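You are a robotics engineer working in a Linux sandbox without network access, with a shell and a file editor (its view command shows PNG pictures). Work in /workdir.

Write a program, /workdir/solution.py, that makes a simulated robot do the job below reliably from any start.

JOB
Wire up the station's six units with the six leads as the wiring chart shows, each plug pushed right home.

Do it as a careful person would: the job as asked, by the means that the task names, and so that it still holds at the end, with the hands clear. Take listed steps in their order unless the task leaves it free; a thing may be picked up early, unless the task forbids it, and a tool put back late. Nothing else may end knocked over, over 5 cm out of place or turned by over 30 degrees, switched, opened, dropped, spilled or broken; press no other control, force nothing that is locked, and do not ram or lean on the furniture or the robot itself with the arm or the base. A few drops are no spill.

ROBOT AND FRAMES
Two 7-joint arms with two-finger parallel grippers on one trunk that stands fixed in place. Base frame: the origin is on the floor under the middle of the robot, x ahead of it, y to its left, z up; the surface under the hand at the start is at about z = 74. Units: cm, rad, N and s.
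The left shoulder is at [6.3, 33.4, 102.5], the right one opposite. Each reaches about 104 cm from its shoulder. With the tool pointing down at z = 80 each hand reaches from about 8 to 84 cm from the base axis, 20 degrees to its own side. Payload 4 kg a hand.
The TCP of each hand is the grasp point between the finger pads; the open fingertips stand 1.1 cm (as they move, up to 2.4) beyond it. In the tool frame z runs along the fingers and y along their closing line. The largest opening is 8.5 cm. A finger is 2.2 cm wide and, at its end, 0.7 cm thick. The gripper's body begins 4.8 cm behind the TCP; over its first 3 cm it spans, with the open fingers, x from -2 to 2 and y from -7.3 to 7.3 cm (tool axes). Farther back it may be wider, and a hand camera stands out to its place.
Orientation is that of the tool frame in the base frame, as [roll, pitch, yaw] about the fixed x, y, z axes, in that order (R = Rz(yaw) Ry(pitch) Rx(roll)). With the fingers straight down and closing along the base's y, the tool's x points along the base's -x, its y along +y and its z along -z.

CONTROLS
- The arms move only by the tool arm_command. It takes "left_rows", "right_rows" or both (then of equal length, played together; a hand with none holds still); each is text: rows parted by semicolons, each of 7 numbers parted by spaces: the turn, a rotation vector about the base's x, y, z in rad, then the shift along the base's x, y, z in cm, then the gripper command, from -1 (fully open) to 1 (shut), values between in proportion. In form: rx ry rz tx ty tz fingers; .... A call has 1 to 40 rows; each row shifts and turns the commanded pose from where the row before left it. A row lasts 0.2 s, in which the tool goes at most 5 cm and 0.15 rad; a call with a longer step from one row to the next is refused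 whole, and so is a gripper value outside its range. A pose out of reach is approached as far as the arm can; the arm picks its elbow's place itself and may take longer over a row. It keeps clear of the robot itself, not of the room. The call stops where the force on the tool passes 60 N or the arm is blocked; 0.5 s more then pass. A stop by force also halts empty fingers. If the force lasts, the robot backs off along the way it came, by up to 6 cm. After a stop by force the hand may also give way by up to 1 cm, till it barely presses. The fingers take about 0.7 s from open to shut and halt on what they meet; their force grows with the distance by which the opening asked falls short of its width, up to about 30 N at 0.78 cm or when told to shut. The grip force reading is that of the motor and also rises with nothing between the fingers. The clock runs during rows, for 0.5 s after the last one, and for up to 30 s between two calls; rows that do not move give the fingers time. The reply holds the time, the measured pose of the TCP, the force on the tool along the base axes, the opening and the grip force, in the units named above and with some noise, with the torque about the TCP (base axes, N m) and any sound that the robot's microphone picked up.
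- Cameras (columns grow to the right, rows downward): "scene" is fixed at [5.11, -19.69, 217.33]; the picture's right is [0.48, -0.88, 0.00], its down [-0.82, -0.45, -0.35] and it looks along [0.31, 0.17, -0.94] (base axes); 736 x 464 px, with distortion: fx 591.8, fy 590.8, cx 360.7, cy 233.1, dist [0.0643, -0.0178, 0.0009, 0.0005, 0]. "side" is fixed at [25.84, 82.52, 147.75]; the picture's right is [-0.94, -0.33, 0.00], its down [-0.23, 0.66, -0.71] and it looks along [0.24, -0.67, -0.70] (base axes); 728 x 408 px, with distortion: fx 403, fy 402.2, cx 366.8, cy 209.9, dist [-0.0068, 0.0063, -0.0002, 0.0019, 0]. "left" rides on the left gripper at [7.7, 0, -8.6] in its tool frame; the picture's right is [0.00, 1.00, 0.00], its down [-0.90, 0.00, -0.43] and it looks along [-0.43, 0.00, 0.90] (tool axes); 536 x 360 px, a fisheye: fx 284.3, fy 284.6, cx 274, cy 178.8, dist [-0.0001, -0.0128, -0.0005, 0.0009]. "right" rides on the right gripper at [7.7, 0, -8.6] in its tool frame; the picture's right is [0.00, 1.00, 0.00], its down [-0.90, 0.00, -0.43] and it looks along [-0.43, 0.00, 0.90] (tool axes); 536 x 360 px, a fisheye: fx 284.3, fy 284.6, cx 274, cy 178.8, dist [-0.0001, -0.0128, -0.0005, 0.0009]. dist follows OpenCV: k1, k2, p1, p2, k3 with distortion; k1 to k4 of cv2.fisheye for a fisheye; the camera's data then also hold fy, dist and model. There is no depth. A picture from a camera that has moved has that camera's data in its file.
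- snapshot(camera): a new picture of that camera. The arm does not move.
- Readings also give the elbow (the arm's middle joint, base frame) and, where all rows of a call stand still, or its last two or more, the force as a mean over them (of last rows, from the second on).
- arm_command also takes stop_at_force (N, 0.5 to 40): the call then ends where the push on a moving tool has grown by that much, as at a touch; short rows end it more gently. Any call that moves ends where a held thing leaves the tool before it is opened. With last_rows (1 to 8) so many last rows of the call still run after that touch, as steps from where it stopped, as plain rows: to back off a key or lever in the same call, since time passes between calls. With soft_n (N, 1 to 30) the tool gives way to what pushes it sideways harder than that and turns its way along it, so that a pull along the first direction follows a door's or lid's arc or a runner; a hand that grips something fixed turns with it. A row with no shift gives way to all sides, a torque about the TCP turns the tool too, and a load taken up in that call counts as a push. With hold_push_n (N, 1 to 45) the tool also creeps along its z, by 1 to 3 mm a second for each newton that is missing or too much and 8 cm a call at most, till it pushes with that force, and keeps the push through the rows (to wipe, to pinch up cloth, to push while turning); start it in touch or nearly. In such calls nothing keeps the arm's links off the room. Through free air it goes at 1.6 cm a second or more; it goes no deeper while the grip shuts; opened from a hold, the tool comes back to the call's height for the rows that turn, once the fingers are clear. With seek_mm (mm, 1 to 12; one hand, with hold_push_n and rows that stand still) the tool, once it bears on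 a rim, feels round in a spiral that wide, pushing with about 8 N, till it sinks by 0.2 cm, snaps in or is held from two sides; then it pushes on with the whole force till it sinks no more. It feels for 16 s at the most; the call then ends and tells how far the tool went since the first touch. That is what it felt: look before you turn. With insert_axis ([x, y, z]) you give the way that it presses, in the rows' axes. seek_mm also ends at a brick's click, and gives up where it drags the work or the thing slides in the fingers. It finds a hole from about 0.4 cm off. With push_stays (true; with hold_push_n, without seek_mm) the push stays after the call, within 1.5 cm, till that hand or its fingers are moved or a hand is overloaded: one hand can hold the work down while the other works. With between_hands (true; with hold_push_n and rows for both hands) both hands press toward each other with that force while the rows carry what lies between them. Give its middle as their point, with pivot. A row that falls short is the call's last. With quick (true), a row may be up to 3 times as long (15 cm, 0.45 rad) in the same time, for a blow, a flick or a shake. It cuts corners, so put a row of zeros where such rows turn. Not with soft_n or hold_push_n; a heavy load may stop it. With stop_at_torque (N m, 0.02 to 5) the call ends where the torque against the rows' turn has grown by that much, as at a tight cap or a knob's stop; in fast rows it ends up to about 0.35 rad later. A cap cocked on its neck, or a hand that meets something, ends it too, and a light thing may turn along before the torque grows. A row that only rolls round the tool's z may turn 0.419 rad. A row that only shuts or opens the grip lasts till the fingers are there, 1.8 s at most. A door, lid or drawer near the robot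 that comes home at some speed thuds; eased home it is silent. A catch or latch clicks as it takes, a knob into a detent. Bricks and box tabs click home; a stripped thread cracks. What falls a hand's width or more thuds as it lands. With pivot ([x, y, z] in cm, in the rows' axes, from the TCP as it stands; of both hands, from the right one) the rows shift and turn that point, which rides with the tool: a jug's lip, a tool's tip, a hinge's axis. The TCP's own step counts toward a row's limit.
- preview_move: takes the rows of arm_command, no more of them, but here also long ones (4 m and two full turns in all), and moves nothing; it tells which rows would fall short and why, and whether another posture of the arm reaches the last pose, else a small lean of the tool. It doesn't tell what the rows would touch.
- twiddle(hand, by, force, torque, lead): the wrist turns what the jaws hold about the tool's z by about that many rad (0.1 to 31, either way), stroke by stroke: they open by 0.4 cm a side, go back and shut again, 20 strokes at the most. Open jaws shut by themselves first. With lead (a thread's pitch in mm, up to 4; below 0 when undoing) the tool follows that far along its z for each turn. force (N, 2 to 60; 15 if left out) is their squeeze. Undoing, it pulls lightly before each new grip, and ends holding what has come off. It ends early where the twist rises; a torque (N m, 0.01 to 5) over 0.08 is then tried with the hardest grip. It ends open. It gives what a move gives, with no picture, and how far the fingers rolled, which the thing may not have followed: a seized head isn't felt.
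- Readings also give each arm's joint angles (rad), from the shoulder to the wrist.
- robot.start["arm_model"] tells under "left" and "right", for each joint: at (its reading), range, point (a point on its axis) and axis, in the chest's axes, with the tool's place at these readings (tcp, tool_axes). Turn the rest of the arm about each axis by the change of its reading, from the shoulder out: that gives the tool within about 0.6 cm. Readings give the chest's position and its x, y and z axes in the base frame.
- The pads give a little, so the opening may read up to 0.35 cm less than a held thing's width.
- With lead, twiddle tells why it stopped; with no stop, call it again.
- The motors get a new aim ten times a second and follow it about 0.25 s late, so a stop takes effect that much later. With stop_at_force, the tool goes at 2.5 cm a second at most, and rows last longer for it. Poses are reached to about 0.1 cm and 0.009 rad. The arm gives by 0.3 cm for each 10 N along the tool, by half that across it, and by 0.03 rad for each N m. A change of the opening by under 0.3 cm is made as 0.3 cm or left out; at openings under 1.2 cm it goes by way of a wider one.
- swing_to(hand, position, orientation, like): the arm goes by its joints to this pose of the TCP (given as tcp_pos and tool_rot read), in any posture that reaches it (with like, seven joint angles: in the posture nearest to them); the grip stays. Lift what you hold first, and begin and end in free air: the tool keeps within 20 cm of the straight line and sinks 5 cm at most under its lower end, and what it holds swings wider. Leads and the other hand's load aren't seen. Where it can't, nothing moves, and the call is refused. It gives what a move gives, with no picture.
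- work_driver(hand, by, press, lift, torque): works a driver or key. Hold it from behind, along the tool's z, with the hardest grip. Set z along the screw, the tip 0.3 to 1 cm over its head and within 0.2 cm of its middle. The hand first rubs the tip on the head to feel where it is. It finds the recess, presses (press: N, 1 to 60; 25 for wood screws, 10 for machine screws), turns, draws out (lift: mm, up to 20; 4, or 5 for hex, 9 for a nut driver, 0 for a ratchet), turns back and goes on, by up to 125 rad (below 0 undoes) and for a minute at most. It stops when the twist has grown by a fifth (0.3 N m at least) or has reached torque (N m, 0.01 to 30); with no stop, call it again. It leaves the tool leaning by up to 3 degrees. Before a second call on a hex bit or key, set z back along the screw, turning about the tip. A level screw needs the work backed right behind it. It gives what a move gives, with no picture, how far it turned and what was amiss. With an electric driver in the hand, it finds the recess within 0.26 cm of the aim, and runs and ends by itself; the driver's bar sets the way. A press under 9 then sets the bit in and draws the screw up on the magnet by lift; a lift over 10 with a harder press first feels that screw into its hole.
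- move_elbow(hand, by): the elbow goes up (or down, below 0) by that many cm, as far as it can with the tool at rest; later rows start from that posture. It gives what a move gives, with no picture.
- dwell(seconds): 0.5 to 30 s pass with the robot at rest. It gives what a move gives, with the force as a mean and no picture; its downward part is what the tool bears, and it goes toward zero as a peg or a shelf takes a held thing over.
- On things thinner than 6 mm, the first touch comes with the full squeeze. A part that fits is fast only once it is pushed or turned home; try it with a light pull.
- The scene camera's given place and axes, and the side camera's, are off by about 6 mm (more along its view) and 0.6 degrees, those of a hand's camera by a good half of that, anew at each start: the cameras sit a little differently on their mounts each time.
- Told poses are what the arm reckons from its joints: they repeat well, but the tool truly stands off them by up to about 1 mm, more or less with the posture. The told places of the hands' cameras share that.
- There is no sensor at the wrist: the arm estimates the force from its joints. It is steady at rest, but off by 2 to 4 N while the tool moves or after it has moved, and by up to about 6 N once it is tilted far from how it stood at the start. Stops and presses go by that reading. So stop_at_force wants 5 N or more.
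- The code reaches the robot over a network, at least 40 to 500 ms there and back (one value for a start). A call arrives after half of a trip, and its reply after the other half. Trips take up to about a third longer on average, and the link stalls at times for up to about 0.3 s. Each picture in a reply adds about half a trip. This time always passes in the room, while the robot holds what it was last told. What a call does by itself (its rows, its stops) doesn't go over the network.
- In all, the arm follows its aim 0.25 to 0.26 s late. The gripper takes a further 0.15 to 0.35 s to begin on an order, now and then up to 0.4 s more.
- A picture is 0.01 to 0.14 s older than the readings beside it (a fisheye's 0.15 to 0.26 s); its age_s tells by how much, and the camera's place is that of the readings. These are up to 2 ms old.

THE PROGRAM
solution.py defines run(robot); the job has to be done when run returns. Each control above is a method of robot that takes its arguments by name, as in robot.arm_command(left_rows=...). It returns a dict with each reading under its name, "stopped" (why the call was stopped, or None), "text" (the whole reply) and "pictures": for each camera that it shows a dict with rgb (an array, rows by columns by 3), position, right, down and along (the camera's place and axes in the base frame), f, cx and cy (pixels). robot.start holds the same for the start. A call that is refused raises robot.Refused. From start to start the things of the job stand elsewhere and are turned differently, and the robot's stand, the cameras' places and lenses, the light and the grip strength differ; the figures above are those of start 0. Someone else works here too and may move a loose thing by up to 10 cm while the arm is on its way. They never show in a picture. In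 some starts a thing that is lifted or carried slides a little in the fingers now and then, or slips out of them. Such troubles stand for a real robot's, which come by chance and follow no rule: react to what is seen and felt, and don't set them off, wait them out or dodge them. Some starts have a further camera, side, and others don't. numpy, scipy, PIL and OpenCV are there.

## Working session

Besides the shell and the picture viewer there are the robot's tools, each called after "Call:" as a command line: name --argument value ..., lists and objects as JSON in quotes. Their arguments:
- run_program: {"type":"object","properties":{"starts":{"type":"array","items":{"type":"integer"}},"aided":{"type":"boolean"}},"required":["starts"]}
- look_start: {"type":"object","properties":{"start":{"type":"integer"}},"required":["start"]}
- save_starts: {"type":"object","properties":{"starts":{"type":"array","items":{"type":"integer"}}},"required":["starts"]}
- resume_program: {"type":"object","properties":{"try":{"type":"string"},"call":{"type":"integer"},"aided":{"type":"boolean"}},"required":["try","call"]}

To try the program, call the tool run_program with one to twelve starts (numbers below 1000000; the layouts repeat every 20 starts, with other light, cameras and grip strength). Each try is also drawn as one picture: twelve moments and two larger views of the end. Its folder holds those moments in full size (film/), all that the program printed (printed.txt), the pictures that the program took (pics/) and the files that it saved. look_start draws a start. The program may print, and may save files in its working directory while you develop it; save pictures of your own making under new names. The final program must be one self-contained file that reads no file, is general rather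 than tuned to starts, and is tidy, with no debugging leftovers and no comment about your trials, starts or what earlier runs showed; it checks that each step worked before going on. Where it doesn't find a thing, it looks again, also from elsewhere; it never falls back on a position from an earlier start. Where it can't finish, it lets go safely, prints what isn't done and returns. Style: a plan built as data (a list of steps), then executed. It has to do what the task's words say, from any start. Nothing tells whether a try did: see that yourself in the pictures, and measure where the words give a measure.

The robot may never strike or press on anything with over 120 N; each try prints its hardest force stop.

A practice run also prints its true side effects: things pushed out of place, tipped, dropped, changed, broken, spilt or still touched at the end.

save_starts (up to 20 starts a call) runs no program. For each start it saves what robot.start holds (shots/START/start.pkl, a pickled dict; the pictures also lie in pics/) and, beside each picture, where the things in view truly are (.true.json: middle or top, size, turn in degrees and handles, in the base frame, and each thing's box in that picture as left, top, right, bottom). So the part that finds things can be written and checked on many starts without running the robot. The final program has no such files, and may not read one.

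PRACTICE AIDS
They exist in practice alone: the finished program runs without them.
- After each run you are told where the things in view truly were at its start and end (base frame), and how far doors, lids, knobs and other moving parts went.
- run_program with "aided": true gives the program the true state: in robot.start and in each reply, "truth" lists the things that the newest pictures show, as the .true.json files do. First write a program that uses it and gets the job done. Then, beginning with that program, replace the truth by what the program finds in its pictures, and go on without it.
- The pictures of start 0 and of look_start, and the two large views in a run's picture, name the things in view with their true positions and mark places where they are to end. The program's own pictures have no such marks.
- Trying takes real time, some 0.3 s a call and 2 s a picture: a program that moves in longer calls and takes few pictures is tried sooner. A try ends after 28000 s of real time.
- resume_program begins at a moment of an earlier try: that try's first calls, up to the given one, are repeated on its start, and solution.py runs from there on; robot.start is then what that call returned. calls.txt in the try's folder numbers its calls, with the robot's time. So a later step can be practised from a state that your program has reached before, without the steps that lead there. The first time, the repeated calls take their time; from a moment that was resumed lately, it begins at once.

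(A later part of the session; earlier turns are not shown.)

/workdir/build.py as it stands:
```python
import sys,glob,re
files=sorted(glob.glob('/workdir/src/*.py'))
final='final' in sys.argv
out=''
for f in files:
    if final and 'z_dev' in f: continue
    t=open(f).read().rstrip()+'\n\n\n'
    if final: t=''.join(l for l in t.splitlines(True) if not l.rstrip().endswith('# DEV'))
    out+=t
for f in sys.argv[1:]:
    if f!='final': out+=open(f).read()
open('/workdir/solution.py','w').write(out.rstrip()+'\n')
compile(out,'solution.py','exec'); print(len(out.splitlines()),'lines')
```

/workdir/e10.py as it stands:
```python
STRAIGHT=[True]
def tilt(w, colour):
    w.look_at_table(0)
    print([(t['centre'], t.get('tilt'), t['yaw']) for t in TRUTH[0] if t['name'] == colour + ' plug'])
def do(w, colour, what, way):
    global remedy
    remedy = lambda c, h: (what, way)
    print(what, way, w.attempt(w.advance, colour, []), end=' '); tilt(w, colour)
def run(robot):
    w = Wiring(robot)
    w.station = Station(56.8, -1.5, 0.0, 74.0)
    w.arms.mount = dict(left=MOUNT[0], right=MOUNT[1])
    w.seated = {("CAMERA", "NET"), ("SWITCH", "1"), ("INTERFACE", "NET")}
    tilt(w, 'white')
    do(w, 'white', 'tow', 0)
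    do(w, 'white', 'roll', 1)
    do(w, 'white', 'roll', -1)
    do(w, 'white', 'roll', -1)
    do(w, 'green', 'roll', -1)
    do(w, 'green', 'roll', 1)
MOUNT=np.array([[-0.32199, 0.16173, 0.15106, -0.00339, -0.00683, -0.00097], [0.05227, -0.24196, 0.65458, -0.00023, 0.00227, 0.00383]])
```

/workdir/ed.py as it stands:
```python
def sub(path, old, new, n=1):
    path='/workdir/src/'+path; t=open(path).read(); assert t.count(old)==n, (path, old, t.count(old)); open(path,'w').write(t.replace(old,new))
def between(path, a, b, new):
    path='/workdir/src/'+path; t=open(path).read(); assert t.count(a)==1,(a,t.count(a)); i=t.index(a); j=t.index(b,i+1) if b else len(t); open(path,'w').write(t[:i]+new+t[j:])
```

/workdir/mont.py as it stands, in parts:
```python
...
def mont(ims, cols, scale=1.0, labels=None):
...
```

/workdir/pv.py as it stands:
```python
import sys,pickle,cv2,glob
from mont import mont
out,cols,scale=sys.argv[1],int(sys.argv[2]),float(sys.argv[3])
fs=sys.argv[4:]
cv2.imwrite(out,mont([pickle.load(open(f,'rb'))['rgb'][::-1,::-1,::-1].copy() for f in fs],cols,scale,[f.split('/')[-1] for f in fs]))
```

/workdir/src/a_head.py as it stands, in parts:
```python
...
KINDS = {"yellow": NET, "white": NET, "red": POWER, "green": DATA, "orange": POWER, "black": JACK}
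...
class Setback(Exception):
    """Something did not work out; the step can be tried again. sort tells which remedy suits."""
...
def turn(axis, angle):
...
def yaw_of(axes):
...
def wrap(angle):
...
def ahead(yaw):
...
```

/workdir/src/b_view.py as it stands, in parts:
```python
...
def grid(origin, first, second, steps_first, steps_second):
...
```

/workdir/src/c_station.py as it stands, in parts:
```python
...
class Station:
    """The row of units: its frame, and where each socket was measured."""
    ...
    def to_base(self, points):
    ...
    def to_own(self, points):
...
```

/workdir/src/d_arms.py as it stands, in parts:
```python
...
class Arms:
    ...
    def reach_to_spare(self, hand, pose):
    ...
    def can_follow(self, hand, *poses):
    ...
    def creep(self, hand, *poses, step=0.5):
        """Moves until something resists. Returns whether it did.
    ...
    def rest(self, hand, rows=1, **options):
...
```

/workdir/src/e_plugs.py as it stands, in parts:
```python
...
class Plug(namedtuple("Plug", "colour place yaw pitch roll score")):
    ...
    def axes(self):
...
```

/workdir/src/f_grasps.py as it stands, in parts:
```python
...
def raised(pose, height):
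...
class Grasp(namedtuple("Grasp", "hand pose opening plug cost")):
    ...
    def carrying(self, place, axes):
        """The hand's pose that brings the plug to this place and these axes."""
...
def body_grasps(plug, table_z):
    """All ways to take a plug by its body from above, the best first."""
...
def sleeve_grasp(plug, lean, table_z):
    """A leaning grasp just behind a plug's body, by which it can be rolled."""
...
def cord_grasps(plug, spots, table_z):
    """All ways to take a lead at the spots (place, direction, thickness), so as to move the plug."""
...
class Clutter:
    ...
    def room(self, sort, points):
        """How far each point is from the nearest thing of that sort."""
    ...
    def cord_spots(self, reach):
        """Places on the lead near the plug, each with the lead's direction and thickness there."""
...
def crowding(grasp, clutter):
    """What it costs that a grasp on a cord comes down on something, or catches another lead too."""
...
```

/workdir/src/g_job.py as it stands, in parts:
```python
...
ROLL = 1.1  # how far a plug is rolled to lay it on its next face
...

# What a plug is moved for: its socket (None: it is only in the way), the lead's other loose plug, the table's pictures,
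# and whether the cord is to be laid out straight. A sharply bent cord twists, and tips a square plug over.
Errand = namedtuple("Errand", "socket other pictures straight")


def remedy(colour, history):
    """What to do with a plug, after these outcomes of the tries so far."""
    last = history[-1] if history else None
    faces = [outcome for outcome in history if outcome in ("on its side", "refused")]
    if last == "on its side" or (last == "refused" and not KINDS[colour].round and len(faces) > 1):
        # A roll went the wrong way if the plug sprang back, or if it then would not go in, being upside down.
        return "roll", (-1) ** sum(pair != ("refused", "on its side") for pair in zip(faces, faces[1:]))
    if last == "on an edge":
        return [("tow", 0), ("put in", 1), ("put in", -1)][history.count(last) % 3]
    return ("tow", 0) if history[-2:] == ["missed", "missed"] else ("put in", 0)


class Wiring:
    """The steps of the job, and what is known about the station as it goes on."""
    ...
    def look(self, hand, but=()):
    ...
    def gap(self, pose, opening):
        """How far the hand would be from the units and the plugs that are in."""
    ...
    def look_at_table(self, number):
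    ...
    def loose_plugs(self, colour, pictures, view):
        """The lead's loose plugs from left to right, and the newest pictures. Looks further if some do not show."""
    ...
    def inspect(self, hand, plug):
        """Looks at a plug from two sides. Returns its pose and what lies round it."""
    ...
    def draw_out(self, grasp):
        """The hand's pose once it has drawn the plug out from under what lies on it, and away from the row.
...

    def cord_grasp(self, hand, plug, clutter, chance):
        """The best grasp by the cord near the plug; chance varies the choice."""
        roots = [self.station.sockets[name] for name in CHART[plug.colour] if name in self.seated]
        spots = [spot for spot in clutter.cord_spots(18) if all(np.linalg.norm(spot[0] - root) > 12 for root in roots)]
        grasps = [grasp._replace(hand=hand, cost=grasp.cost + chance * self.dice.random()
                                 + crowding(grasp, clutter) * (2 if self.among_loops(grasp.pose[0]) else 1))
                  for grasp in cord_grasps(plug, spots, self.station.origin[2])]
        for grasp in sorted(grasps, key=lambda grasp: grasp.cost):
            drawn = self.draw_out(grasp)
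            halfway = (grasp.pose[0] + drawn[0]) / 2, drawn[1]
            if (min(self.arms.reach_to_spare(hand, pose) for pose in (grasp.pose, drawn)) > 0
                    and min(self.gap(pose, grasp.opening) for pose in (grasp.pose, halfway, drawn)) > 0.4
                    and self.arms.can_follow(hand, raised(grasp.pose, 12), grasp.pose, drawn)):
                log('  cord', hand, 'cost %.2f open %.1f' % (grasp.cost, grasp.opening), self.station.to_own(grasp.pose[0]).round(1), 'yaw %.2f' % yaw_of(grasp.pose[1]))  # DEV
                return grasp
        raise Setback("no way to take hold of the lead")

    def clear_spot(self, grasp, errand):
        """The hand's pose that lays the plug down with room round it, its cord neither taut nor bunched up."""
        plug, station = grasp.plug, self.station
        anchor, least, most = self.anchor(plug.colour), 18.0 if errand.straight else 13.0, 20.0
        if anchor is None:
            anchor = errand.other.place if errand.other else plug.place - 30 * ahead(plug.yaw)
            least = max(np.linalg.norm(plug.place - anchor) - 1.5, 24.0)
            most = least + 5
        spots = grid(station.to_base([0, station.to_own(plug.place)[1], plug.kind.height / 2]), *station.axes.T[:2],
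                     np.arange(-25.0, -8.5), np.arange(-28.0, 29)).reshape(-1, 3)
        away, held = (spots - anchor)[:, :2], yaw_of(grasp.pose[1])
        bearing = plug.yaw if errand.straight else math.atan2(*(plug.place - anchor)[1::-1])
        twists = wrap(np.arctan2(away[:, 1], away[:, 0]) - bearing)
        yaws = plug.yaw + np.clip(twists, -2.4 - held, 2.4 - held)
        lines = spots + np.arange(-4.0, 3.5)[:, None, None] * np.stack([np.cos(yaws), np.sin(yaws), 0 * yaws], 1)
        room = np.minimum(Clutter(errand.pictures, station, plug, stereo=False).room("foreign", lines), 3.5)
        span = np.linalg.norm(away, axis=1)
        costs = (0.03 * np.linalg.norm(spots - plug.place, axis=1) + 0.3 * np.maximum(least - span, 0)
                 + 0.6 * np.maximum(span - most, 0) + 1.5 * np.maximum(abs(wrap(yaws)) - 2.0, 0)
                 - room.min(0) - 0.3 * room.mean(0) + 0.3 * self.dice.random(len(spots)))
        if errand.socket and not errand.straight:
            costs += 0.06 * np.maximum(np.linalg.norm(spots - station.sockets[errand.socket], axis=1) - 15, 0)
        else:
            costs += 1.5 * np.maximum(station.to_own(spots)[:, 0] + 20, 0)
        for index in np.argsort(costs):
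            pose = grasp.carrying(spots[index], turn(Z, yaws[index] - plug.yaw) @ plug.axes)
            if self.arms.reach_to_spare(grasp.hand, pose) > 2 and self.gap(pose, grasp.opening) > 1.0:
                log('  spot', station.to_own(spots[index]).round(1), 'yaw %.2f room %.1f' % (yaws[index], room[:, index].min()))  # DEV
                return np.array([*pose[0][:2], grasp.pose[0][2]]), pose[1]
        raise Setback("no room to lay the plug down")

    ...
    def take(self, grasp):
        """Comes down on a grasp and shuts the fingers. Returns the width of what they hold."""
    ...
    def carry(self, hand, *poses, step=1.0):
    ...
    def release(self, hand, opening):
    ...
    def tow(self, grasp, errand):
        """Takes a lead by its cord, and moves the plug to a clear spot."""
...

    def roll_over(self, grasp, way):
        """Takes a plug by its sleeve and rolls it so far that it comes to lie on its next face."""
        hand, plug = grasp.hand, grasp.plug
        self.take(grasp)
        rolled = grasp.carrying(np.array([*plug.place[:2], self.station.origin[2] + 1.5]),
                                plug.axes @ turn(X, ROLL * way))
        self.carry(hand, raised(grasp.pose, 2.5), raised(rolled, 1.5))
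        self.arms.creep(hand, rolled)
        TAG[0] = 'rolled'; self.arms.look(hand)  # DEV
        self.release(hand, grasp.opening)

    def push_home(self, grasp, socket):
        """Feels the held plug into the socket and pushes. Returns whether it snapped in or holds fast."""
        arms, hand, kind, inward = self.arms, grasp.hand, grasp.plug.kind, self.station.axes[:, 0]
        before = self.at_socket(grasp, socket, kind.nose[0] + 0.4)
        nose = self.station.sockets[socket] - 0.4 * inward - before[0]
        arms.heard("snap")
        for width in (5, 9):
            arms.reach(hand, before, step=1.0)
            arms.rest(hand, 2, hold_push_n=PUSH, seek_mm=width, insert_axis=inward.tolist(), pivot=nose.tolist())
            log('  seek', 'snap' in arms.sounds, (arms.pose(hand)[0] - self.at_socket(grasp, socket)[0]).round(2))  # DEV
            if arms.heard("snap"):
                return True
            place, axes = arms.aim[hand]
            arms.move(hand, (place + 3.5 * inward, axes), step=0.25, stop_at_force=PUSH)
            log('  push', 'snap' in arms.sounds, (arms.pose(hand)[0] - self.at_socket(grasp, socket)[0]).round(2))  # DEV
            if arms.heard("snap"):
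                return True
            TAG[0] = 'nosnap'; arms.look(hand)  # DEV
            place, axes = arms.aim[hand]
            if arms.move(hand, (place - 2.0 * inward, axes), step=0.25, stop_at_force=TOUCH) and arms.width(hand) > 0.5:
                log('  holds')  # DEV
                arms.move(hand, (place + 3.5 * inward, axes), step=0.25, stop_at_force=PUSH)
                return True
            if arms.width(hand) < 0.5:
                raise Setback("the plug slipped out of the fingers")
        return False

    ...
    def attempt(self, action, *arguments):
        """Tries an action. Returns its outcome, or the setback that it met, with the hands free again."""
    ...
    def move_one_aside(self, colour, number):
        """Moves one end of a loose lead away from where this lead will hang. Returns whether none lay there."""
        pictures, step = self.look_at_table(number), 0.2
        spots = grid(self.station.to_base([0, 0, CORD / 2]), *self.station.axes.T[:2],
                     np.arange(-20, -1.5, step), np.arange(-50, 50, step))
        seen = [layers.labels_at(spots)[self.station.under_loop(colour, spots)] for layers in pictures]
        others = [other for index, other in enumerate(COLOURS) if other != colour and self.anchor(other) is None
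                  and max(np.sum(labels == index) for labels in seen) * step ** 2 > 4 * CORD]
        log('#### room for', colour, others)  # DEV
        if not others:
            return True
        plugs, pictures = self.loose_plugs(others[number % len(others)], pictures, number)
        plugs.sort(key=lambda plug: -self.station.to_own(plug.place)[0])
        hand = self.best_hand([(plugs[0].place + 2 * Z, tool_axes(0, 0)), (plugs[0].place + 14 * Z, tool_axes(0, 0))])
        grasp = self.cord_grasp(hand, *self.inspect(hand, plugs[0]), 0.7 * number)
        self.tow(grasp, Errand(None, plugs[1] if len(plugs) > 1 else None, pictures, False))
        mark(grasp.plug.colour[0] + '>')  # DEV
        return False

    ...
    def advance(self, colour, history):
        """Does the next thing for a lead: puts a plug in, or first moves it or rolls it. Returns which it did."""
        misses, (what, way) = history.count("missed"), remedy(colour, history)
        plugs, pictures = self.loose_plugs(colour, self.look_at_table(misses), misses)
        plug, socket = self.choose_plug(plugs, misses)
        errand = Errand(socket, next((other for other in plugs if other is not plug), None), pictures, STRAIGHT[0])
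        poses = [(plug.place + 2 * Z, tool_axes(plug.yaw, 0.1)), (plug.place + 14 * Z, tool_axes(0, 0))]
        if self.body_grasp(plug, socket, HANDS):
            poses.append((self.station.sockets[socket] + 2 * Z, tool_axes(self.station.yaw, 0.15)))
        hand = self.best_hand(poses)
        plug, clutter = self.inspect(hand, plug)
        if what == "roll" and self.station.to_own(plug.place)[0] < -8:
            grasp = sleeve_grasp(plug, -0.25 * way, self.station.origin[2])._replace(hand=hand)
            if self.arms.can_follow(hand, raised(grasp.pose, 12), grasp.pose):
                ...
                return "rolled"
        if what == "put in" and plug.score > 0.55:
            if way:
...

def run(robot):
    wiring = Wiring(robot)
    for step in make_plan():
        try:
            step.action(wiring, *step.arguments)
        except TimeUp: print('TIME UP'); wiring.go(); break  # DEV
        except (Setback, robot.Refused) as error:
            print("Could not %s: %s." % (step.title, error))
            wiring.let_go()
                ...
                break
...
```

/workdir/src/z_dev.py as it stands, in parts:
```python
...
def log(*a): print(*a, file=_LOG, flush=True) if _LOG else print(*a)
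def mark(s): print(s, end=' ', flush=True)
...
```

```bash
cd /workdir && cat > p1.py <<'EOF'
from ed import *
sub('g_job.py','''        bearing = plug.yaw if errand.straight else math.atan2(*(plug.place - anchor)[1::-1])
        twists = wrap(np.arctan2(away[:, 1], away[:, 0]) - bearing)
''','''        bearing = math.atan2(*(plug.place - anchor)[1::-1])
        twists = wrap(np.arctan2(away[:, 1], away[:, 0]) - bearing) + errand.straight * wrap(bearing - plug.yaw)
''')
sub('g_job.py','''        if errand.socket and not errand.straight:
''','''        if errand.straight:
            costs += 2.0 * abs(plug.yaw + twists - yaws)
        if errand.socket and not errand.straight:
''')
EOF
python3 p1.py; python3 - <<'EOF'
t=open('/workdir/e10.py').read()
a=t.index('def tilt'); b=t.index('def do')
t=t[:a]+'''def tilt(w, colour):
    def probe():
        plug = w.loose_plugs(colour, w.look_at_table(0), 0)[0][0]
        plug, _ = w.inspect('left', plug)
        g = body_grasps(plug, 74.0)[0]._replace(hand='left')
        print(w.station.to_own(plug.place).round(1), round(plug.yaw, 2), 'width', w.take(g)); w.release('left', g.opening)
    r = w.attempt(probe)
    if r: print(r)
'''+t[b:]
t=t.replace("""    do(w, 'green', 'roll', -1)
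    do(w, 'green', 'roll', 1)
""","").replace("    tilt(w, 'white')\n","")
open('/workdir/e10.py','w').write(t)
EOF
python3 build.py e10.py
```

```text
1492 lines
```

Call:
resume_program --try "010_start22" --call 265 --aided true

```text
start 22: the program ran to its end; ended at 639 s after 146 calls; force stops 0; side effects: none; picture: runs/014_start22/film.png
truly, at the start (base frame, cm): yellow lead middle [45.4, 15.8, 74.4]; yellow plug middle [45.2, 31.5, 74.8], turned -5.0 degrees; yellow plug middle [46.4, 0.0, 74.7], turned -177.0 degrees; white lead middle [42.0, 23.8, 74.4]; white plug middle [41.1, 39.9, 74.7], turned 5.0 degrees; white plug middle [43.6, 7.7, 74.7], turned -173.0 degrees; red lead middle [33.7, 18.5, 74.2]; red plug middle [35.0, 34.3, 74.6], turned -4.0 degrees; red plug middle [32.8, 2.4, 74.6], turned 176.0 degrees; green lead middle [47.9, -19.1, 74.2]; green plug middle [51.7, -3.6, 74.5], turned -14.0 degrees; green plug middle [44.0, -34.6, 74.5], turned 166.0 degrees; orange lead middle [37.1, -17.8, 74.2]; orange plug middle [39.6, -2.0, 74.6], turned -9.0 degrees; orange plug middle [34.6, -33.6, 74.6], turned 171.0 degrees; black lead middle [39.5, -30.0, 74.3]
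truly, at the end (base frame, cm): yellow lead middle [47.4, 34.3, 76.1]; yellow plug middle [55.5, 36.6, 78.0], turned -91.0 degrees; yellow plug middle [55.5, 26.5, 78.1], turned -90.0 degrees; white lead middle [40.5, 11.6, 76.2]; white plug middle [28.4, 20.2, 74.7], turned 40.0 degrees; white plug middle [55.5, 9.3, 78.0], turned -89.0 degrees; red lead middle [34.7, 18.7, 74.2]; red plug middle [37.0, 34.5, 74.6], turned -6.0 degrees; red plug middle [32.8, 2.6, 74.6], turned 172.0 degrees; green lead middle [47.9, -19.1, 74.2]; green plug middle [51.7, -3.6, 74.5], turned -14.0 degrees; green plug middle [44.0, -34.6, 74.5], turned 166.0 degrees; orange lead middle [37.1, -17.8, 74.2]; orange plug middle [39.6, -2.0, 74.6], turned -9.0 degrees; orange plug middle [34.6, -33.6, 74.6], turned 171.0 degrees; black lead middle [39.5, -30.0, 74.3]
w~ tow 0 moved [-25.   22.    0.7] 1.82 width 1.41
w@ roll 1 rolled [-26.2  21.7   0.7] 1.78 width 1.41
w@ roll -1 rolled [-28.5  21.2   0.7] 2.12 width 1.41
w@ roll -1 rolled [-28.4  21.6   0.7] 2.27 width 1.48
```

```bash
cd /workdir && python3 tr.py runs/014_start22 | cut -c1-120 | grep -v -E "down|SETB|body" | head -50;  python3 pv.py v.png 3 1.0 $(ls runs/014_start22/*over.pkl | sed -n '1p;2p;4p;6p;8p') ../workdir/runs/010_start22/p069_left_over.pkl
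```

```text
===== runs/014_start22
000 001 ## white [([-9.0, 25.3], 0.56, 0.86)]
002 003  fit 0.86 0.86 err [-0.06 -0. -0. ] yaw -2.35 pitch 0.00 tilt 90 size [1.5, 1.4, 5.1]
 cord left cost 0.44 open 1.6 [-12.1 22.9 2.4] yaw 0.79
004  width 0.22
 spot [-25. 21.4 0.7] yaw 2.22 room 1.5
005 006 007 ## white [([-25.1, 22.1], 1.84, 0.87)]
008 009  fit 0.81 0.81 err [-0.01 -0.06 0. ] yaw -0.59 pitch 0.00 tilt 90 size [1.5, 1.4, 5.1]
010  width 1.41
011 012 ## white [([-25.0, 22.1], 1.83, 0.87)]
013 014  fit 0.81 0.82 err [-0.09 -0.12 0. ] yaw -0.63 pitch 0.00 tilt 90 size [1.5, 1.4, 5.1]
015  width 0.78
016 017 018 ## white [([-26.2, 21.7], 1.78, 0.87)]
019 020  fit 0.81 0.81 err [-0.11 -0.02 0. ] yaw -0.39 pitch 0.00 tilt 90 size [1.5, 1.4, 5.1]
021  width 1.41
022 023 ## white [([-26.1, 21.8], 1.79, 0.87)]
024 025  fit 0.80 0.80 err [-0.04 -0.05 0. ] yaw -0.49 pitch 0.00 tilt 90 size [1.5, 1.4, 5.1]
026  width 0.7
     t=555.2 left n=9 d F [0.1, 0.4, 1.1] w 0.70 ['left hand out of reach, approached as far as the arm can: row 5 (row 
     t=556.3 left n=5 d F [2.6, -0.7, 1.6] w 0.70 ['left hand out of reach, approached as far as the arm can: row 1 (row
027 028 029 ## white [([-28.6, 21.2], 2.14, 0.83)]
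030 031  fit 0.86 0.86 err [-0.05 -0.1 -0.1 ] yaw -0.01 pitch 0.00 tilt 90 size [1.5, 1.4, 5.1]
032  width 1.41
033 034 ## white [([-28.5, 21.3], 2.13, 0.84)]
035 036  fit 0.82 0.82 err [-0.06 -0.15 -0. ] yaw -0.34 pitch 0.00 tilt 90 size [1.5, 1.4, 5.1]
037  width 0.78
     t=607.9 left n=9 d F [0.4, 0.4, 2.1] w 0.78 ['left hand out of reach, approached as far as the arm can: row 6 (row 
     t=608.7 left n=5 d F [0.9, 0.0, 1.2] w 0.78 ['left hand out of reach, approached as far as the arm can: row 1 (row 
038 039 040 ## white [([-28.4, 21.7], 2.3, 0.88)]
041 042  fit 0.81 0.81 err [ 0.02 -0.05 0. ] yaw 0.00 pitch 0.00 tilt 90 size [1.5, 1.4, 5.1]
043  width 1.48
```

View /workdir/v.png

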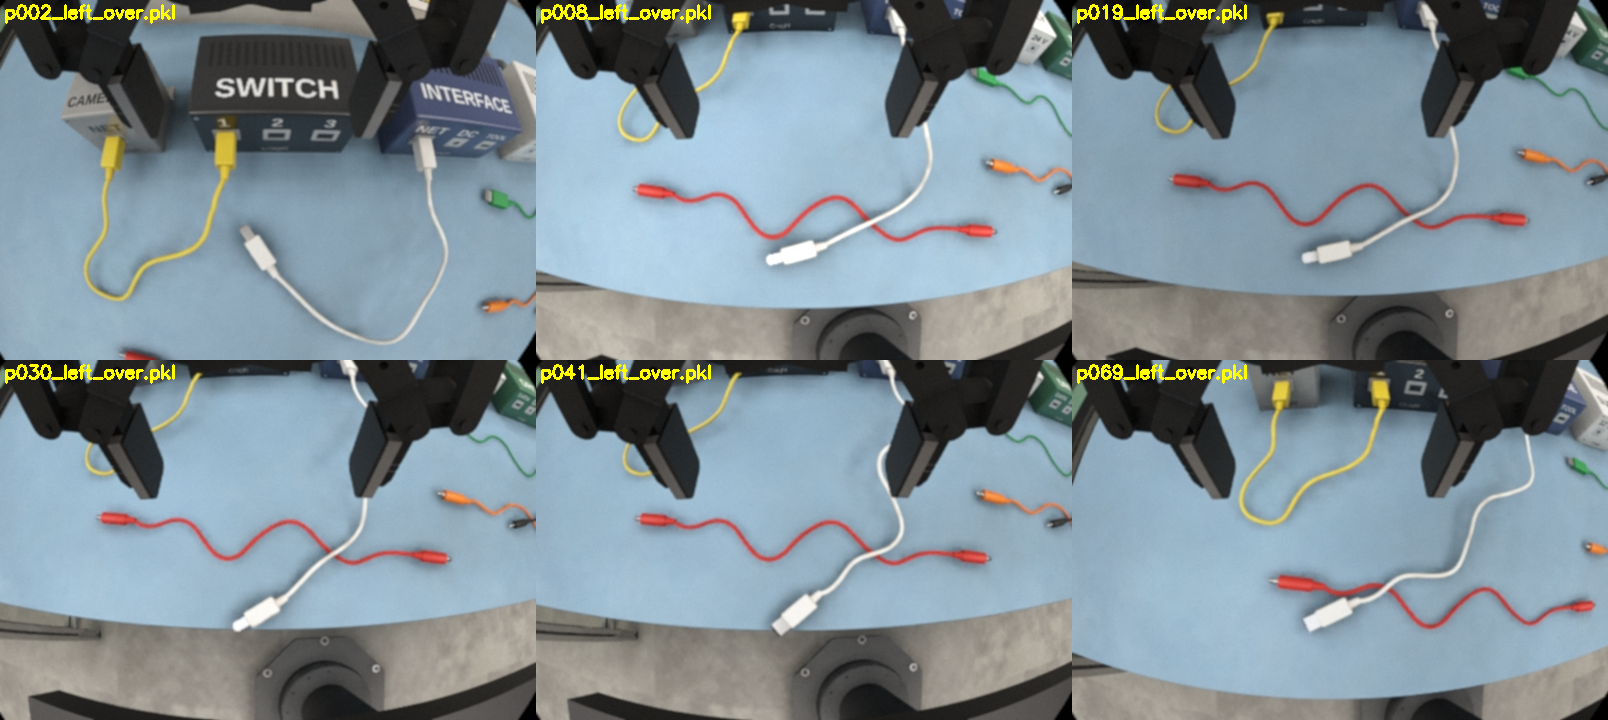

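```bash
cd /workdir && cat > p1.py <<'EOF'
from ed import *
between('g_job.py','# What a plug is moved for','    if last == "on an edge"','''# What a plug is moved for: its socket (None: it is only in the way), the lead's other loose plug, the table's pictures,
# and how far it is to be rolled.
Errand = namedtuple("Errand", "socket other pictures roll")


def remedy(colour, history):
    """What to do with a plug, after these outcomes of the tries so far."""
    last = history[-1] if history else None
    faces = [outcome for outcome in history if outcome in ("on its side", "refused")]
    if last == "on its side" or (last == "refused" and not KINDS[colour].round and len(faces) > 1):
        # The way to roll changes once the plug has sprung back twice, or has been refused, being upside down.
        doubt = sum(1.0 if after == "refused" else 0.5 * (before == after) for before, after in zip(faces, faces[1:]))
        return "roll", (-1) ** int(doubt)
''')
between('g_job.py','    def clear_spot(self','        away, held =','''    def clear_spot(self, grasp, errand):
        """The hand's pose that lays the plug down with room round it, its cord neither taut nor bunched up.

        A sharply bent cord would tip a rolled plug back, so that one is laid out straight.
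        """
        plug, station, rolled = grasp.plug, self.station, errand.roll != 0
        anchor, least, most = self.anchor(plug.colour), 17.0 if rolled else 13.0, 20.0
        if anchor is None:
            anchor = errand.other.place if errand.other else plug.place - 30 * ahead(plug.yaw)
            least = max(np.linalg.norm(plug.place - anchor) - 1.5, 24.0)
            most = least + 5
        spots = grid(station.to_base(station.to_own(plug.place) * (0, 1, 1)) + 0.6 * rolled * Z, *station.axes.T[:2],
                     np.arange(-25.0, -8.5), np.arange(-28.0, 29)).reshape(-1, 3)
''')
sub('g_job.py','+ errand.straight * wrap(','+ rolled * wrap(')
between('g_job.py','        if errand.straight:\n','        raise Setback("no room to lay','''        if rolled:
            costs += 2.0 * abs(plug.yaw + twists - yaws) + 0.4 * abs(station.to_own(spots)[:, 0] + 19)
        elif errand.socket:
            costs += 0.06 * np.maximum(np.linalg.norm(spots - station.sockets[errand.socket], axis=1) - 15, 0)
        else:
            costs += 1.5 * np.maximum(station.to_own(spots)[:, 0] + 20, 0)
        for index in np.argsort(costs):
            pose = grasp.carrying(spots[index], turn(Z, yaws[index] - plug.yaw) @ plug.axes @ turn(X, errand.roll))
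            if self.arms.reach_to_spare(grasp.hand, pose) > 2 and self.gap(pose, grasp.opening) > 1.0:
                log('  spot', station.to_own(spots[index]).round(1), 'yaw %.2f room %.1f roll %.1f' % (yaws[index], room[:, index].min(), errand.roll))  # DEV
                return pose
''')
between('g_job.py','    def roll_over(self','    def push_home','')
sub('g_job.py','else None, pictures, False))','else None, pictures, 0.0))')
sub('g_job.py','pictures, STRAIGHT[0])','pictures, 0.0)')
between('g_job.py','        if what == "roll" and','        if what == "put in"','''        if what == "roll":
            way *= -np.sign(plug.yaw)  # first toward the outside of the cord's bend
            grasp = sleeve_grasp(plug, -0.25 * way, self.station.origin[2])._replace(hand=hand)
            if self.can_take(grasp):
                self.tow(grasp, errand._replace(roll=ROLL * way))
                mark(colour[0] + '@')  # DEV
                return "rolled"
''')
between('g_job.py','    def cord_grasp(self','        roots =','''    def can_take(self, grasp):
        """Whether the hand can get to this grasp and draw the plug out, clear of the units."""
        drawn = self.draw_out(grasp)
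        halfway = (grasp.pose[0] + drawn[0]) / 2, drawn[1]
        return (min(self.arms.reach_to_spare(grasp.hand, pose) for pose in (grasp.pose, drawn)) > 0
                and min(self.gap(pose, grasp.opening) for pose in (grasp.pose, halfway, drawn)) > 0.4
                and self.arms.can_follow(grasp.hand, raised(grasp.pose, 12), grasp.pose, drawn))

    def cord_grasp(self, hand, plug, clutter, chance):
        """The best grasp by the cord near the plug; chance varies the choice."""
''')
between('g_job.py','''            drawn = self.draw_out(grasp)
            halfway''',"                log('  cord'",'''            if self.can_take(grasp):
''')
EOF
python3 p1.py; python3 - <<'EOF'
t=open('/workdir/e10.py').read()
m=t[t.index('MOUNT=np'):]
open('/workdir/e10.py','w').write(m+'''
def run(robot):
    w = Wiring(robot)
    w.station = Station(56.8, -1.5, 0.0, 74.0)
    w.arms.mount = dict(left=MOUNT[0], right=MOUNT[1])
    w.seated = {("CAMERA", "NET"), ("SWITCH", "1"), ("INTERFACE", "NET")}
    w.attempt(w.connect, 'white')
''')
EOF
python3 build.py e10.py
```

```text
1475 lines
```

Call:
resume_program --try "010_start22" --call 265 --aided true

```text
start 22: the program ran to its end; ended at 865 s after 311 calls; force stops 0; side effects: none; picture: runs/015_start22/film.png
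truly, at the start (base frame, cm): yellow lead middle [45.4, 15.8, 74.4]; yellow plug middle [45.2, 31.5, 74.8], turned -5.0 degrees; yellow plug middle [46.4, 0.0, 74.7], turned -177.0 degrees; white lead middle [42.0, 23.8, 74.4]; white plug middle [41.1, 39.9, 74.7], turned 5.0 degrees; white plug middle [43.6, 7.7, 74.7], turned -173.0 degrees; red lead middle [33.7, 18.5, 74.2]; red plug middle [35.0, 34.3, 74.6], turned -4.0 degrees; red plug middle [32.8, 2.4, 74.6], turned 176.0 degrees; green lead middle [47.9, -19.1, 74.2]; green plug middle [51.7, -3.6, 74.5], turned -14.0 degrees; green plug middle [44.0, -34.6, 74.5], turned 166.0 degrees; orange lead middle [37.1, -17.8, 74.2]; orange plug middle [39.6, -2.0, 74.6], turned -9.0 degrees; orange plug middle [34.6, -33.6, 74.6], turned 171.0 degrees; black lead middle [39.5, -30.0, 74.3]
truly, at the end (base frame, cm): yellow lead middle [47.4, 34.3, 76.1]; yellow plug middle [55.5, 36.6, 78.0], turned -91.0 degrees; yellow plug middle [55.5, 26.5, 78.1], turned -90.0 degrees; white lead middle [41.6, 11.2, 76.9]; white plug middle [36.0, 22.6, 74.8], turned 85.0 degrees; white plug middle [55.5, 9.3, 78.0], turned -89.0 degrees; red lead middle [34.7, 18.6, 74.2]; red plug middle [37.0, 34.5, 74.6], turned -6.0 degrees; red plug middle [32.8, 2.4, 74.6], turned 175.0 degrees; green lead middle [47.9, -19.1, 74.2]; green plug middle [51.7, -3.6, 74.5], turned -14.0 degrees; green plug middle [44.0, -34.6, 74.5], turned 166.0 degrees; orange lead middle [37.1, -17.8, 74.2]; orange plug middle [39.6, -2.0, 74.6], turned -9.0 degrees; orange plug middle [34.6, -33.6, 74.6], turned 171.0 degrees; black lead middle [39.5, -30.0, 74.3]
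!( plug lies on its side) w@ !( plug lies on its side) w@ !( plug lies on its side) w@ !( plug lies on its side) w@ !( plug lies on its side) w@ !( plug lies on its side) w@ !( plug lies on its side) w@ !( plug lies on its side) w@ !( plug lies on its side)
```

```bash
cd /workdir && python3 tr.py runs/015_start22 | cut -c1-130 | grep -v -E "down|SETB|body| fit" | head -50
```

```text
===== runs/015_start22
000 001 ## white [([-9.0, 25.3], 0.56, 0.86)]
004  width 1.41
005 006 ## white [([-9.1, 25.5], 0.58, 0.87)]
009  width 0.78
 spot [-17. 21.5 1.3] yaw 2.15 room 3.5 roll -1.1
     t=468.2 left n=15  F [2.4, 0.4, 1.6] w 0.78 ["left hand out of reach, approached as far as the arm can: row 13 (row 13: the a
010      t=469.2 left n=16  F [2.2, -0.1, 2.9] w 0.78 ["left hand out of reach, approached as far as the arm can: row 1 (row 1: th
     t=470.4 left n=1 d F [2.3, -0.2, 3.1] w 1.59 ['heard: thud']
     t=471.3 left n=3 d F [2.3, -0.2, 3.1] w 1.59 ["left hand out of reach, approached as far as the arm can: row 1 (row 1: the ar
011 012 ## white [([-15.0, 27.0], 1.01, 0.87)]
015  width 1.41
016 017 ## white [([-14.8, 26.9], 0.99, 0.87)]
020  width 0.78
 spot [-16. 23.9 1.3] yaw 2.00 room 3.1 roll -1.1
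     t=519.1 left n=12  F [-0.9, -0.7, 2.0] w 0.78 ["left hand out of reach, approached as far as the arm can: row 11 (row 11: the
021      t=521.4 left n=16  F [1.0, 0.0, 2.0] w 0.78 ["left hand out of reach, approached as far as the arm can: row 4 (row 4: the
     t=523.4 left n=3 d F [1.1, -0.1, 2.1] w 1.63 ["left hand out of reach, approached as far as the arm can: row 1 (row 1: the ar
     t=524.2 left n=2 d F [1.0, -0.1, 2.2] w 1.63 ["left hand out of reach, approached as far as the arm can: row 1 (row 1: the ar
022 023 ## white [([-15.5, 28.7], 1.15, 0.87)]
026  width 1.41
027 028 ## white [([-15.5, 28.6], 1.13, 0.87)]
031  width 0.78
 spot [-18. 21.6 1.3] yaw 2.21 room 3.1 roll 1.1
032 033 034 ## white [([-20.4, 23.0], 1.42, 0.89)]
037  width 1.41
038 039 ## white [([-20.4, 23.1], 1.41, 0.88)]
     t=619.9 left n=10  F [1.0, 1.0, 4.2] w 1.55 ["row 10: the force "]
042  width 0.78
 spot [-18. 22. 1.3] yaw 2.19 room 2.7 roll 1.1
043 044 045 ## white [([-18.8, 22.7], 1.28, 0.88)]
048  width 1.41
049 050 ## white [([-18.7, 22.6], 1.24, 0.88)]
053  width 0.78
 spot [-16. 22.7 1.3] yaw 2.04 room 3.5 roll -1.1
     t=690.8 left n=11  F [-0.3, 1.2, 2.1] w 0.78 ["left hand out of reach, approached as far as the arm can: row 10 (row 10: the 
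054      t=691.8 left n=16  F [0.4, 0.3, 3.4] w 0.78 ["left hand out of reach, approached as far as the arm can: row 1 (row 1: the
     t=693.2 left n=1 d F [0.7, -0.3, 2.7] w 1.59 ['heard: thud']
     t=694.1 left n=3 d F [0.6, -0.2, 2.7] w 1.59 ["left hand out of reach, approached as far as the arm can: row 1 (row 1: the ar
055 056 ## white [([-17.5, 26.9], 1.24, 0.88)]
059  width 1.41
060 061 ## white [([-17.4, 26.9], 1.23, 0.87)]
064  width 0.78
 spot [-16. 22.8 1.3] yaw 2.03 room 3.5 roll -1.1
     t=745.2 left n=11  F [0.0, -1.5, 2.7] w 0.78 ["left hand out of reach, approached as far as the arm can: row 10 (row 10: the 
065      t=746.3 left n=16  F [-0.2, -1.5, 2.7] w 0.78 ["left hand out of reach, approached as far as the arm can: row 1 (row 1: t
     t=747.4 left n=1 d F [-0.2, -1.7, 2.8] w 1.59 ['heard: thud']
     t=748.2 left n=3 d F [-0.1, -1.6, 2.7] w 1.59 ["left hand out of reach, approached as far as the arm can: row 1 (row 1: the a
066 067 ## white [([-14.3, 27.0], 1.0, 0.87)]
070  width 1.41
```

```bash
cd /workdir && ls runs/015_start22/film runs/014_start22/film | head -40; python3 -c "
import cv2,glob
from mont import mont
fs=sorted(glob.glob('runs/015_start22/film/*'))[:12]
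ims=[cv2.imread(f) for f in fs]; print(ims[0].shape)
h,w=ims[0].shape[:2]
cv2.imwrite('v.png',mont([i[int(h*.35):,int(w*.25):int(w*.8)] for i in ims],4,400/(w*.55),[f[-14:] for f in fs]))"
```

```text
runs/014_start22/film:
00_422s.png
01_445s.png
02_445s.png
03_470s.png
04_496s.png
05_522s.png
06_522s.png
07_550s.png
08_579s.png
09_610s.png
10_610s.png
11_639s.png

runs/015_start22/film:
00_422s.png
01_445s.png
02_493s.png
03_521s.png
04_549s.png
05_579s.png
06_645s.png
07_680s.png
08_717s.png
09_758s.png
10_845s.png
11_865s.png
(400, 640, 3)
```

View /workdir/v.png

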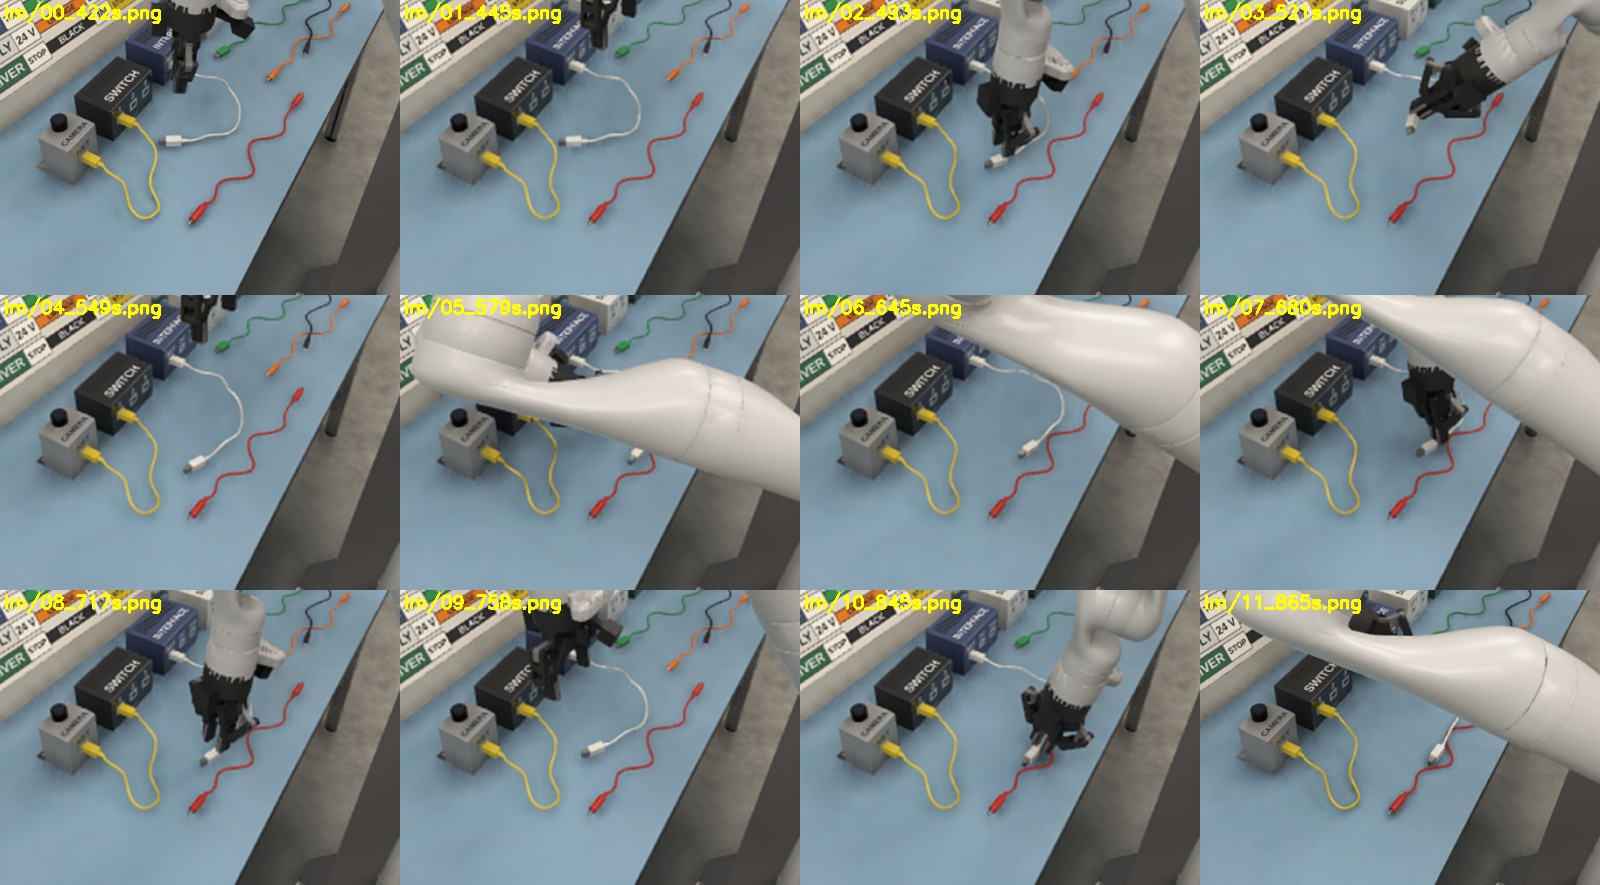

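```bash
cd /workdir && grep "out of reach" runs/015_start22/trace.txt | head -5 | cut -c1-420; grep "out of reach" runs/014_start22/trace.txt | cut -c1-420
```

```text
t=468.2 left n=15 d=[-0.23, -1.18, 1.37, -2.94, -3.18, 0.0] o=0.00 {'stop_at_force': 7} -> [40.42, 17.28, 84.84] [-2.459, 0.121, -1.244] F [2.4, 0.4, 1.6] T [0.06, 0.79, -0.04] w 0.78 gf 41.6 J [1.7, 0.7, 1.0, 2.4, -2.8, -0.2, -3.1] ["left hand out of reach, approached as far as the arm can: row 13 (row 13: the arm would meet the robot's body; short by 0.2 cm and 0.07 rad)"]
t=469.2 left n=16 d=[-0.04, -0.2, 0.24, -0.48, -0.52, -7.9] o=0.00 {'stop_at_force': 7} -> [40.44, 17.3, 84.73] [-2.459, 0.121, -1.244] F [2.2, -0.1, 2.9] T [0.06, 0.87, 0.03] w 0.78 gf 42.0 J [1.7, 0.7, 1.0, 2.4, -2.8, -0.2, -3.1] ["left hand out of reach, approached as far as the arm can: row 1 (row 1: the arm would meet the robot's body; short by 0.4 cm and 0.017 rad)"]
t=471.3 left n=3 d=[0.0, 0.0, 0.0, -1.7, -0.87, 2.31] o=1.60  -> [40.44, 17.3, 84.73] [-2.459, 0.121, -1.244] F [2.3, -0.2, 3.1] T [0.04, 0.88, 0.04] w 1.59 gf 0.0 J [1.7, 0.7, 1.0, 2.4, -2.8, -0.2, -3.1] ["left hand out of reach, approached as far as the arm can: row 1 (row 1: the arm would meet the robot's body; short by 1.0 cm and 0.0 rad)"]
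t=519.1 left n=12 d=[-0.08, -1.14, 0.89, -0.45, -3.57, 0.0] o=0.00 {'stop_at_force': 7} -> [40.56, 19.69, 84.82] [-2.431, 0.059, -1.271] F [-0.9, -0.7, 2.0] T [0.14, 0.4, 0.02] w 0.78 gf 42.3 J [1.7, 0.8, 1.1, 2.5, -2.7, 0.1, -3.1] ["left hand out of reach, approached as far as the arm can: row 11 (row 11: the arm would meet the robot's body; short by 0.2 cm and 0.087 rad)"]
t=521.4 left n=16 d=[-0.01, -0.15, 0.13, -0.11, -0.47, -7.88] o=0.00 {'stop_at_force': 7} -> [40.5, 19.64, 83.34] [-2.407, 0.052, -1.247] F [1.0, 0.0, 2.0] T [0.08, 0.53, 0.12] w 0.78 gf 42.0 J [1.7, 0.8, 1.1, 2.5, -3.0, 0.1, -2.9] ["left hand out of reach, approached as far as the arm can: row 4 (row 4: the arm would meet the robot's body; short by 0.5 cm and 0.017 rad)"]
t=555.2 left n=9 d=[0.21, -1.08, 0.0, -2.14, -0.41, -0.87] o=0.00 {'stop_at_force': 7} -> [30.78, 17.41, 78.94] [-2.867, 0.009, -1.382] F [0.1, 0.4, 1.1] T [-0.12, 0.29, -0.07] w 0.70 gf 41.3 J [1.2, 0.5, 0.5, 2.5, -2.6, 0.0, -3.1] ['left hand out of reach, approached as far as the arm can: row 5 (row 5: joint 4 at its end (1 is at the shoulder); short by 0.2 cm and 0.087 rad)']
t=556.3 left n=5 d=[0.1, -0.57, -0.0, -1.12, -0.15, -2.0] o=0.00 {'stop_at_force': 7} -> [30.84, 17.34, 78.9] [-2.855, 0.002, -1.372] F [2.6, -0.7, 1.6] T [0.06, 0.64, -0.05] w 0.70 gf 42.0 J [1.2, 0.5, 0.5, 2.5, -2.6, 0.0, -3.1] ['left hand out of reach, approached as far as the arm can: row 1 (row 1: joint 4 at its end (1 is at the shoulder); short by 0.5 cm and 0.105 rad)']
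t=607.9 left n=9 d=[0.56, -0.95, -0.0, -1.88, -1.1, -0.87] o=0.00 {'stop_at_force': 7} -> [29.29, 17.28, 78.94] [-2.807, 0.002, -1.049] F [0.4, 0.4, 2.1] T [-0.08, 0.24, -0.05] w 0.78 gf 42.0 J [1.4, 0.6, 0.6, 2.5, -3.0, -0.1, -3.1] ['left hand out of reach, approached as far as the arm can: row 6 (row 6: joint 4, 5, 7 at its end (1 is at the shoulder); short by 0.3 cm and 0.122 rad']
t=608.7 left n=5 d=[0.26, -0.45, 0.01, -0.95, -0.66, -2.0] o=0.00 {'stop_at_force': 7} -> [29.39, 17.29, 78.93] [-2.801, 0.0, -1.047] F [0.9, 0.0, 1.2] T [-0.07, 0.29, 0.0] w 0.78 gf 42.0 J [1.4, 0.6, 0.6, 2.5, -3.0, -0.1, -3.1] ['left hand out of reach, approached as far as the arm can: row 1 (row 1: joint 4, 5, 7 at its end (1 is at the shoulder); short by 0.5 cm and 0.105 rad']
```

```bash
cd /workdir && cat > p1.py <<'EOF'
from ed import *
sub('g_job.py','17.0 if rolled else 13.0, 20.0','23.5 if rolled else 20.0, 24.5')
sub('g_job.py','np.arange(-28.0, 29)','np.arange(-30.0, 31)')
EOF
python3 p1.py; python3 - <<'EOF'
t=open('/workdir/e10.py').read()
open('/workdir/e10.py','w').write('ROLL=0.01\nTRIES=7\n'+t)
EOF
python3 build.py e10.py
```

```text
1477 lines
```

Call:
resume_program --try "010_start22" --call 265 --aided true

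```text
start 22: the program ran to its end; ended at 611 s after 134 calls; force stops 0; side effects: none; picture: runs/016_start22/film.png
truly, at the start (base frame, cm): yellow lead middle [45.4, 15.8, 74.4]; yellow plug middle [45.2, 31.5, 74.8], turned -5.0 degrees; yellow plug middle [46.4, 0.0, 74.7], turned -177.0 degrees; white lead middle [42.0, 23.8, 74.4]; white plug middle [41.1, 39.9, 74.7], turned 5.0 degrees; white plug middle [43.6, 7.7, 74.7], turned -173.0 degrees; red lead middle [33.7, 18.5, 74.2]; red plug middle [35.0, 34.3, 74.6], turned -4.0 degrees; red plug middle [32.8, 2.4, 74.6], turned 176.0 degrees; green lead middle [47.9, -19.1, 74.2]; green plug middle [51.7, -3.6, 74.5], turned -14.0 degrees; green plug middle [44.0, -34.6, 74.5], turned 166.0 degrees; orange lead middle [37.1, -17.8, 74.2]; orange plug middle [39.6, -2.0, 74.6], turned -9.0 degrees; orange plug middle [34.6, -33.6, 74.6], turned 171.0 degrees; black lead middle [39.5, -30.0, 74.3]
truly, at the end (base frame, cm): yellow lead middle [47.4, 34.3, 76.1]; yellow plug middle [55.5, 36.6, 78.0], turned -91.0 degrees; yellow plug middle [55.5, 26.5, 78.1], turned -90.0 degrees; white lead middle [44.1, 15.8, 76.7]; white plug middle [42.2, 30.1, 74.8], turned 75.0 degrees; white plug middle [55.5, 9.3, 78.0], turned -90.0 degrees; red lead middle [34.5, 18.6, 74.2]; red plug middle [37.0, 34.5, 74.6], turned -6.0 degrees; red plug middle [32.8, 2.4, 74.6], turned 176.0 degrees; green lead middle [47.9, -19.1, 74.2]; green plug middle [51.7, -3.6, 74.5], turned -14.0 degrees; green plug middle [44.0, -34.6, 74.5], turned 166.0 degrees; orange lead middle [37.1, -17.8, 74.2]; orange plug middle [39.6, -2.0, 74.6], turned -9.0 degrees; orange plug middle [34.6,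 -33.6, 74.6], turned 171.0 degrees; black lead middle [39.5, -30.0, 74.3]
!( plug lies on its side) w@ !( plug lies on its side) w@ !( plug lies on its side) w@ !( plug lies on its side) !( plug lies on its side)
```

```bash
cd /workdir && python3 tr.py runs/016_start22 | cut -c1-130 | grep -v -E "down|SETB|body| fit" | head -50
```

```text
===== runs/016_start22
000 001 ## white [([-9.0, 25.3], 0.56, 0.86)]
004  width 1.41
005 006 ## white [([-9.0, 25.4], 0.59, 0.86)]
009  width 0.78
 spot [-15. 31.4 1.3] yaw 1.81 room 3.5 roll -0.0
010 011 012 ## white [([-15.1, 31.9], 1.38, 0.86)]
015  width 1.41
016 017 ## white [([-15.1, 31.8], 1.37, 0.86)]
020  width 0.78
 spot [-15. 30.8 1.3] yaw 1.82 room 3.5 roll -0.0
021 022 023 ## white [([-14.8, 31.2], 1.31, 0.86)]
026  width 1.41
027 028 ## white [([-14.8, 31.2], 1.29, 0.86)]
031  width 0.78
 spot [-15. 31.1 1.3] yaw 1.81 room 3.5 roll 0.0
032 033 034 ## white [([-14.6, 31.7], 1.34, 0.87)]
037  width 1.41
```

```bash
cd /workdir && python3 - <<'EOF'
t=open('/workdir/e10.py').read()
m=t[t.index('MOUNT=np'):].split('\n')[0]
open('/workdir/e11.py','w').write(m+'''
def see(w):
    plug = w.loose_plugs('white', w.look_at_table(0), 0)[0][0]
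    return w.inspect('left', plug)
def probe(w):
    plug, _ = see(w)
    g = body_grasps(plug, 74.0)[0]._replace(hand='left')
    print(w.station.to_own(plug.place).round(1), round(plug.yaw, 2), 'width', w.take(g)); w.release('left', g.opening)
def dangle(w, far, lift, yaw, lean):
    plug, clutter = see(w)
    spots = [s for s in clutter.cord_spots(18) if abs(np.linalg.norm(s[0] - plug.place) - far) < 1.5]
    gs = sorted((g._replace(hand='left', cost=g.cost + crowding(g, clutter)) for g in cord_grasps(plug, spots, 74.0)), key=lambda g: g.cost)
    g = next(g for g in gs if w.can_take(g))
    print('pinch', w.station.to_own(g.pose[0]).round(1), round(yaw_of(g.pose[1]), 2), w.take(g), end=' ')
    up = g.pose[0] + lift * Z, turn(Z, yaw) @ g.pose[1]
    w.carry('left', up); w.arms.rest('left', 5); w.look('left'); w.arms.creep('left', raised(up, -lift + 0.2)); w.release('left', g.opening)
def run(robot):
    w = Wiring(robot)
    w.station = Station(56.8, -1.5, 0.0, 74.0)
    w.arms.mount = dict(left=MOUNT[0], right=MOUNT[1])
    w.seated = {("CAMERA", "NET"), ("SWITCH", "1"), ("INTERFACE", "NET")}
    for a in [(13, 7, 0.0, 0), (13, 7, 0.4, 0), (9, 8, 0.3, 0)]:
        print(a, w.attempt(dangle, w, *a), end=' '); w.attempt(probe, w)
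''')
EOF
python3 build.py e11.py
```

```text
1490 lines
```

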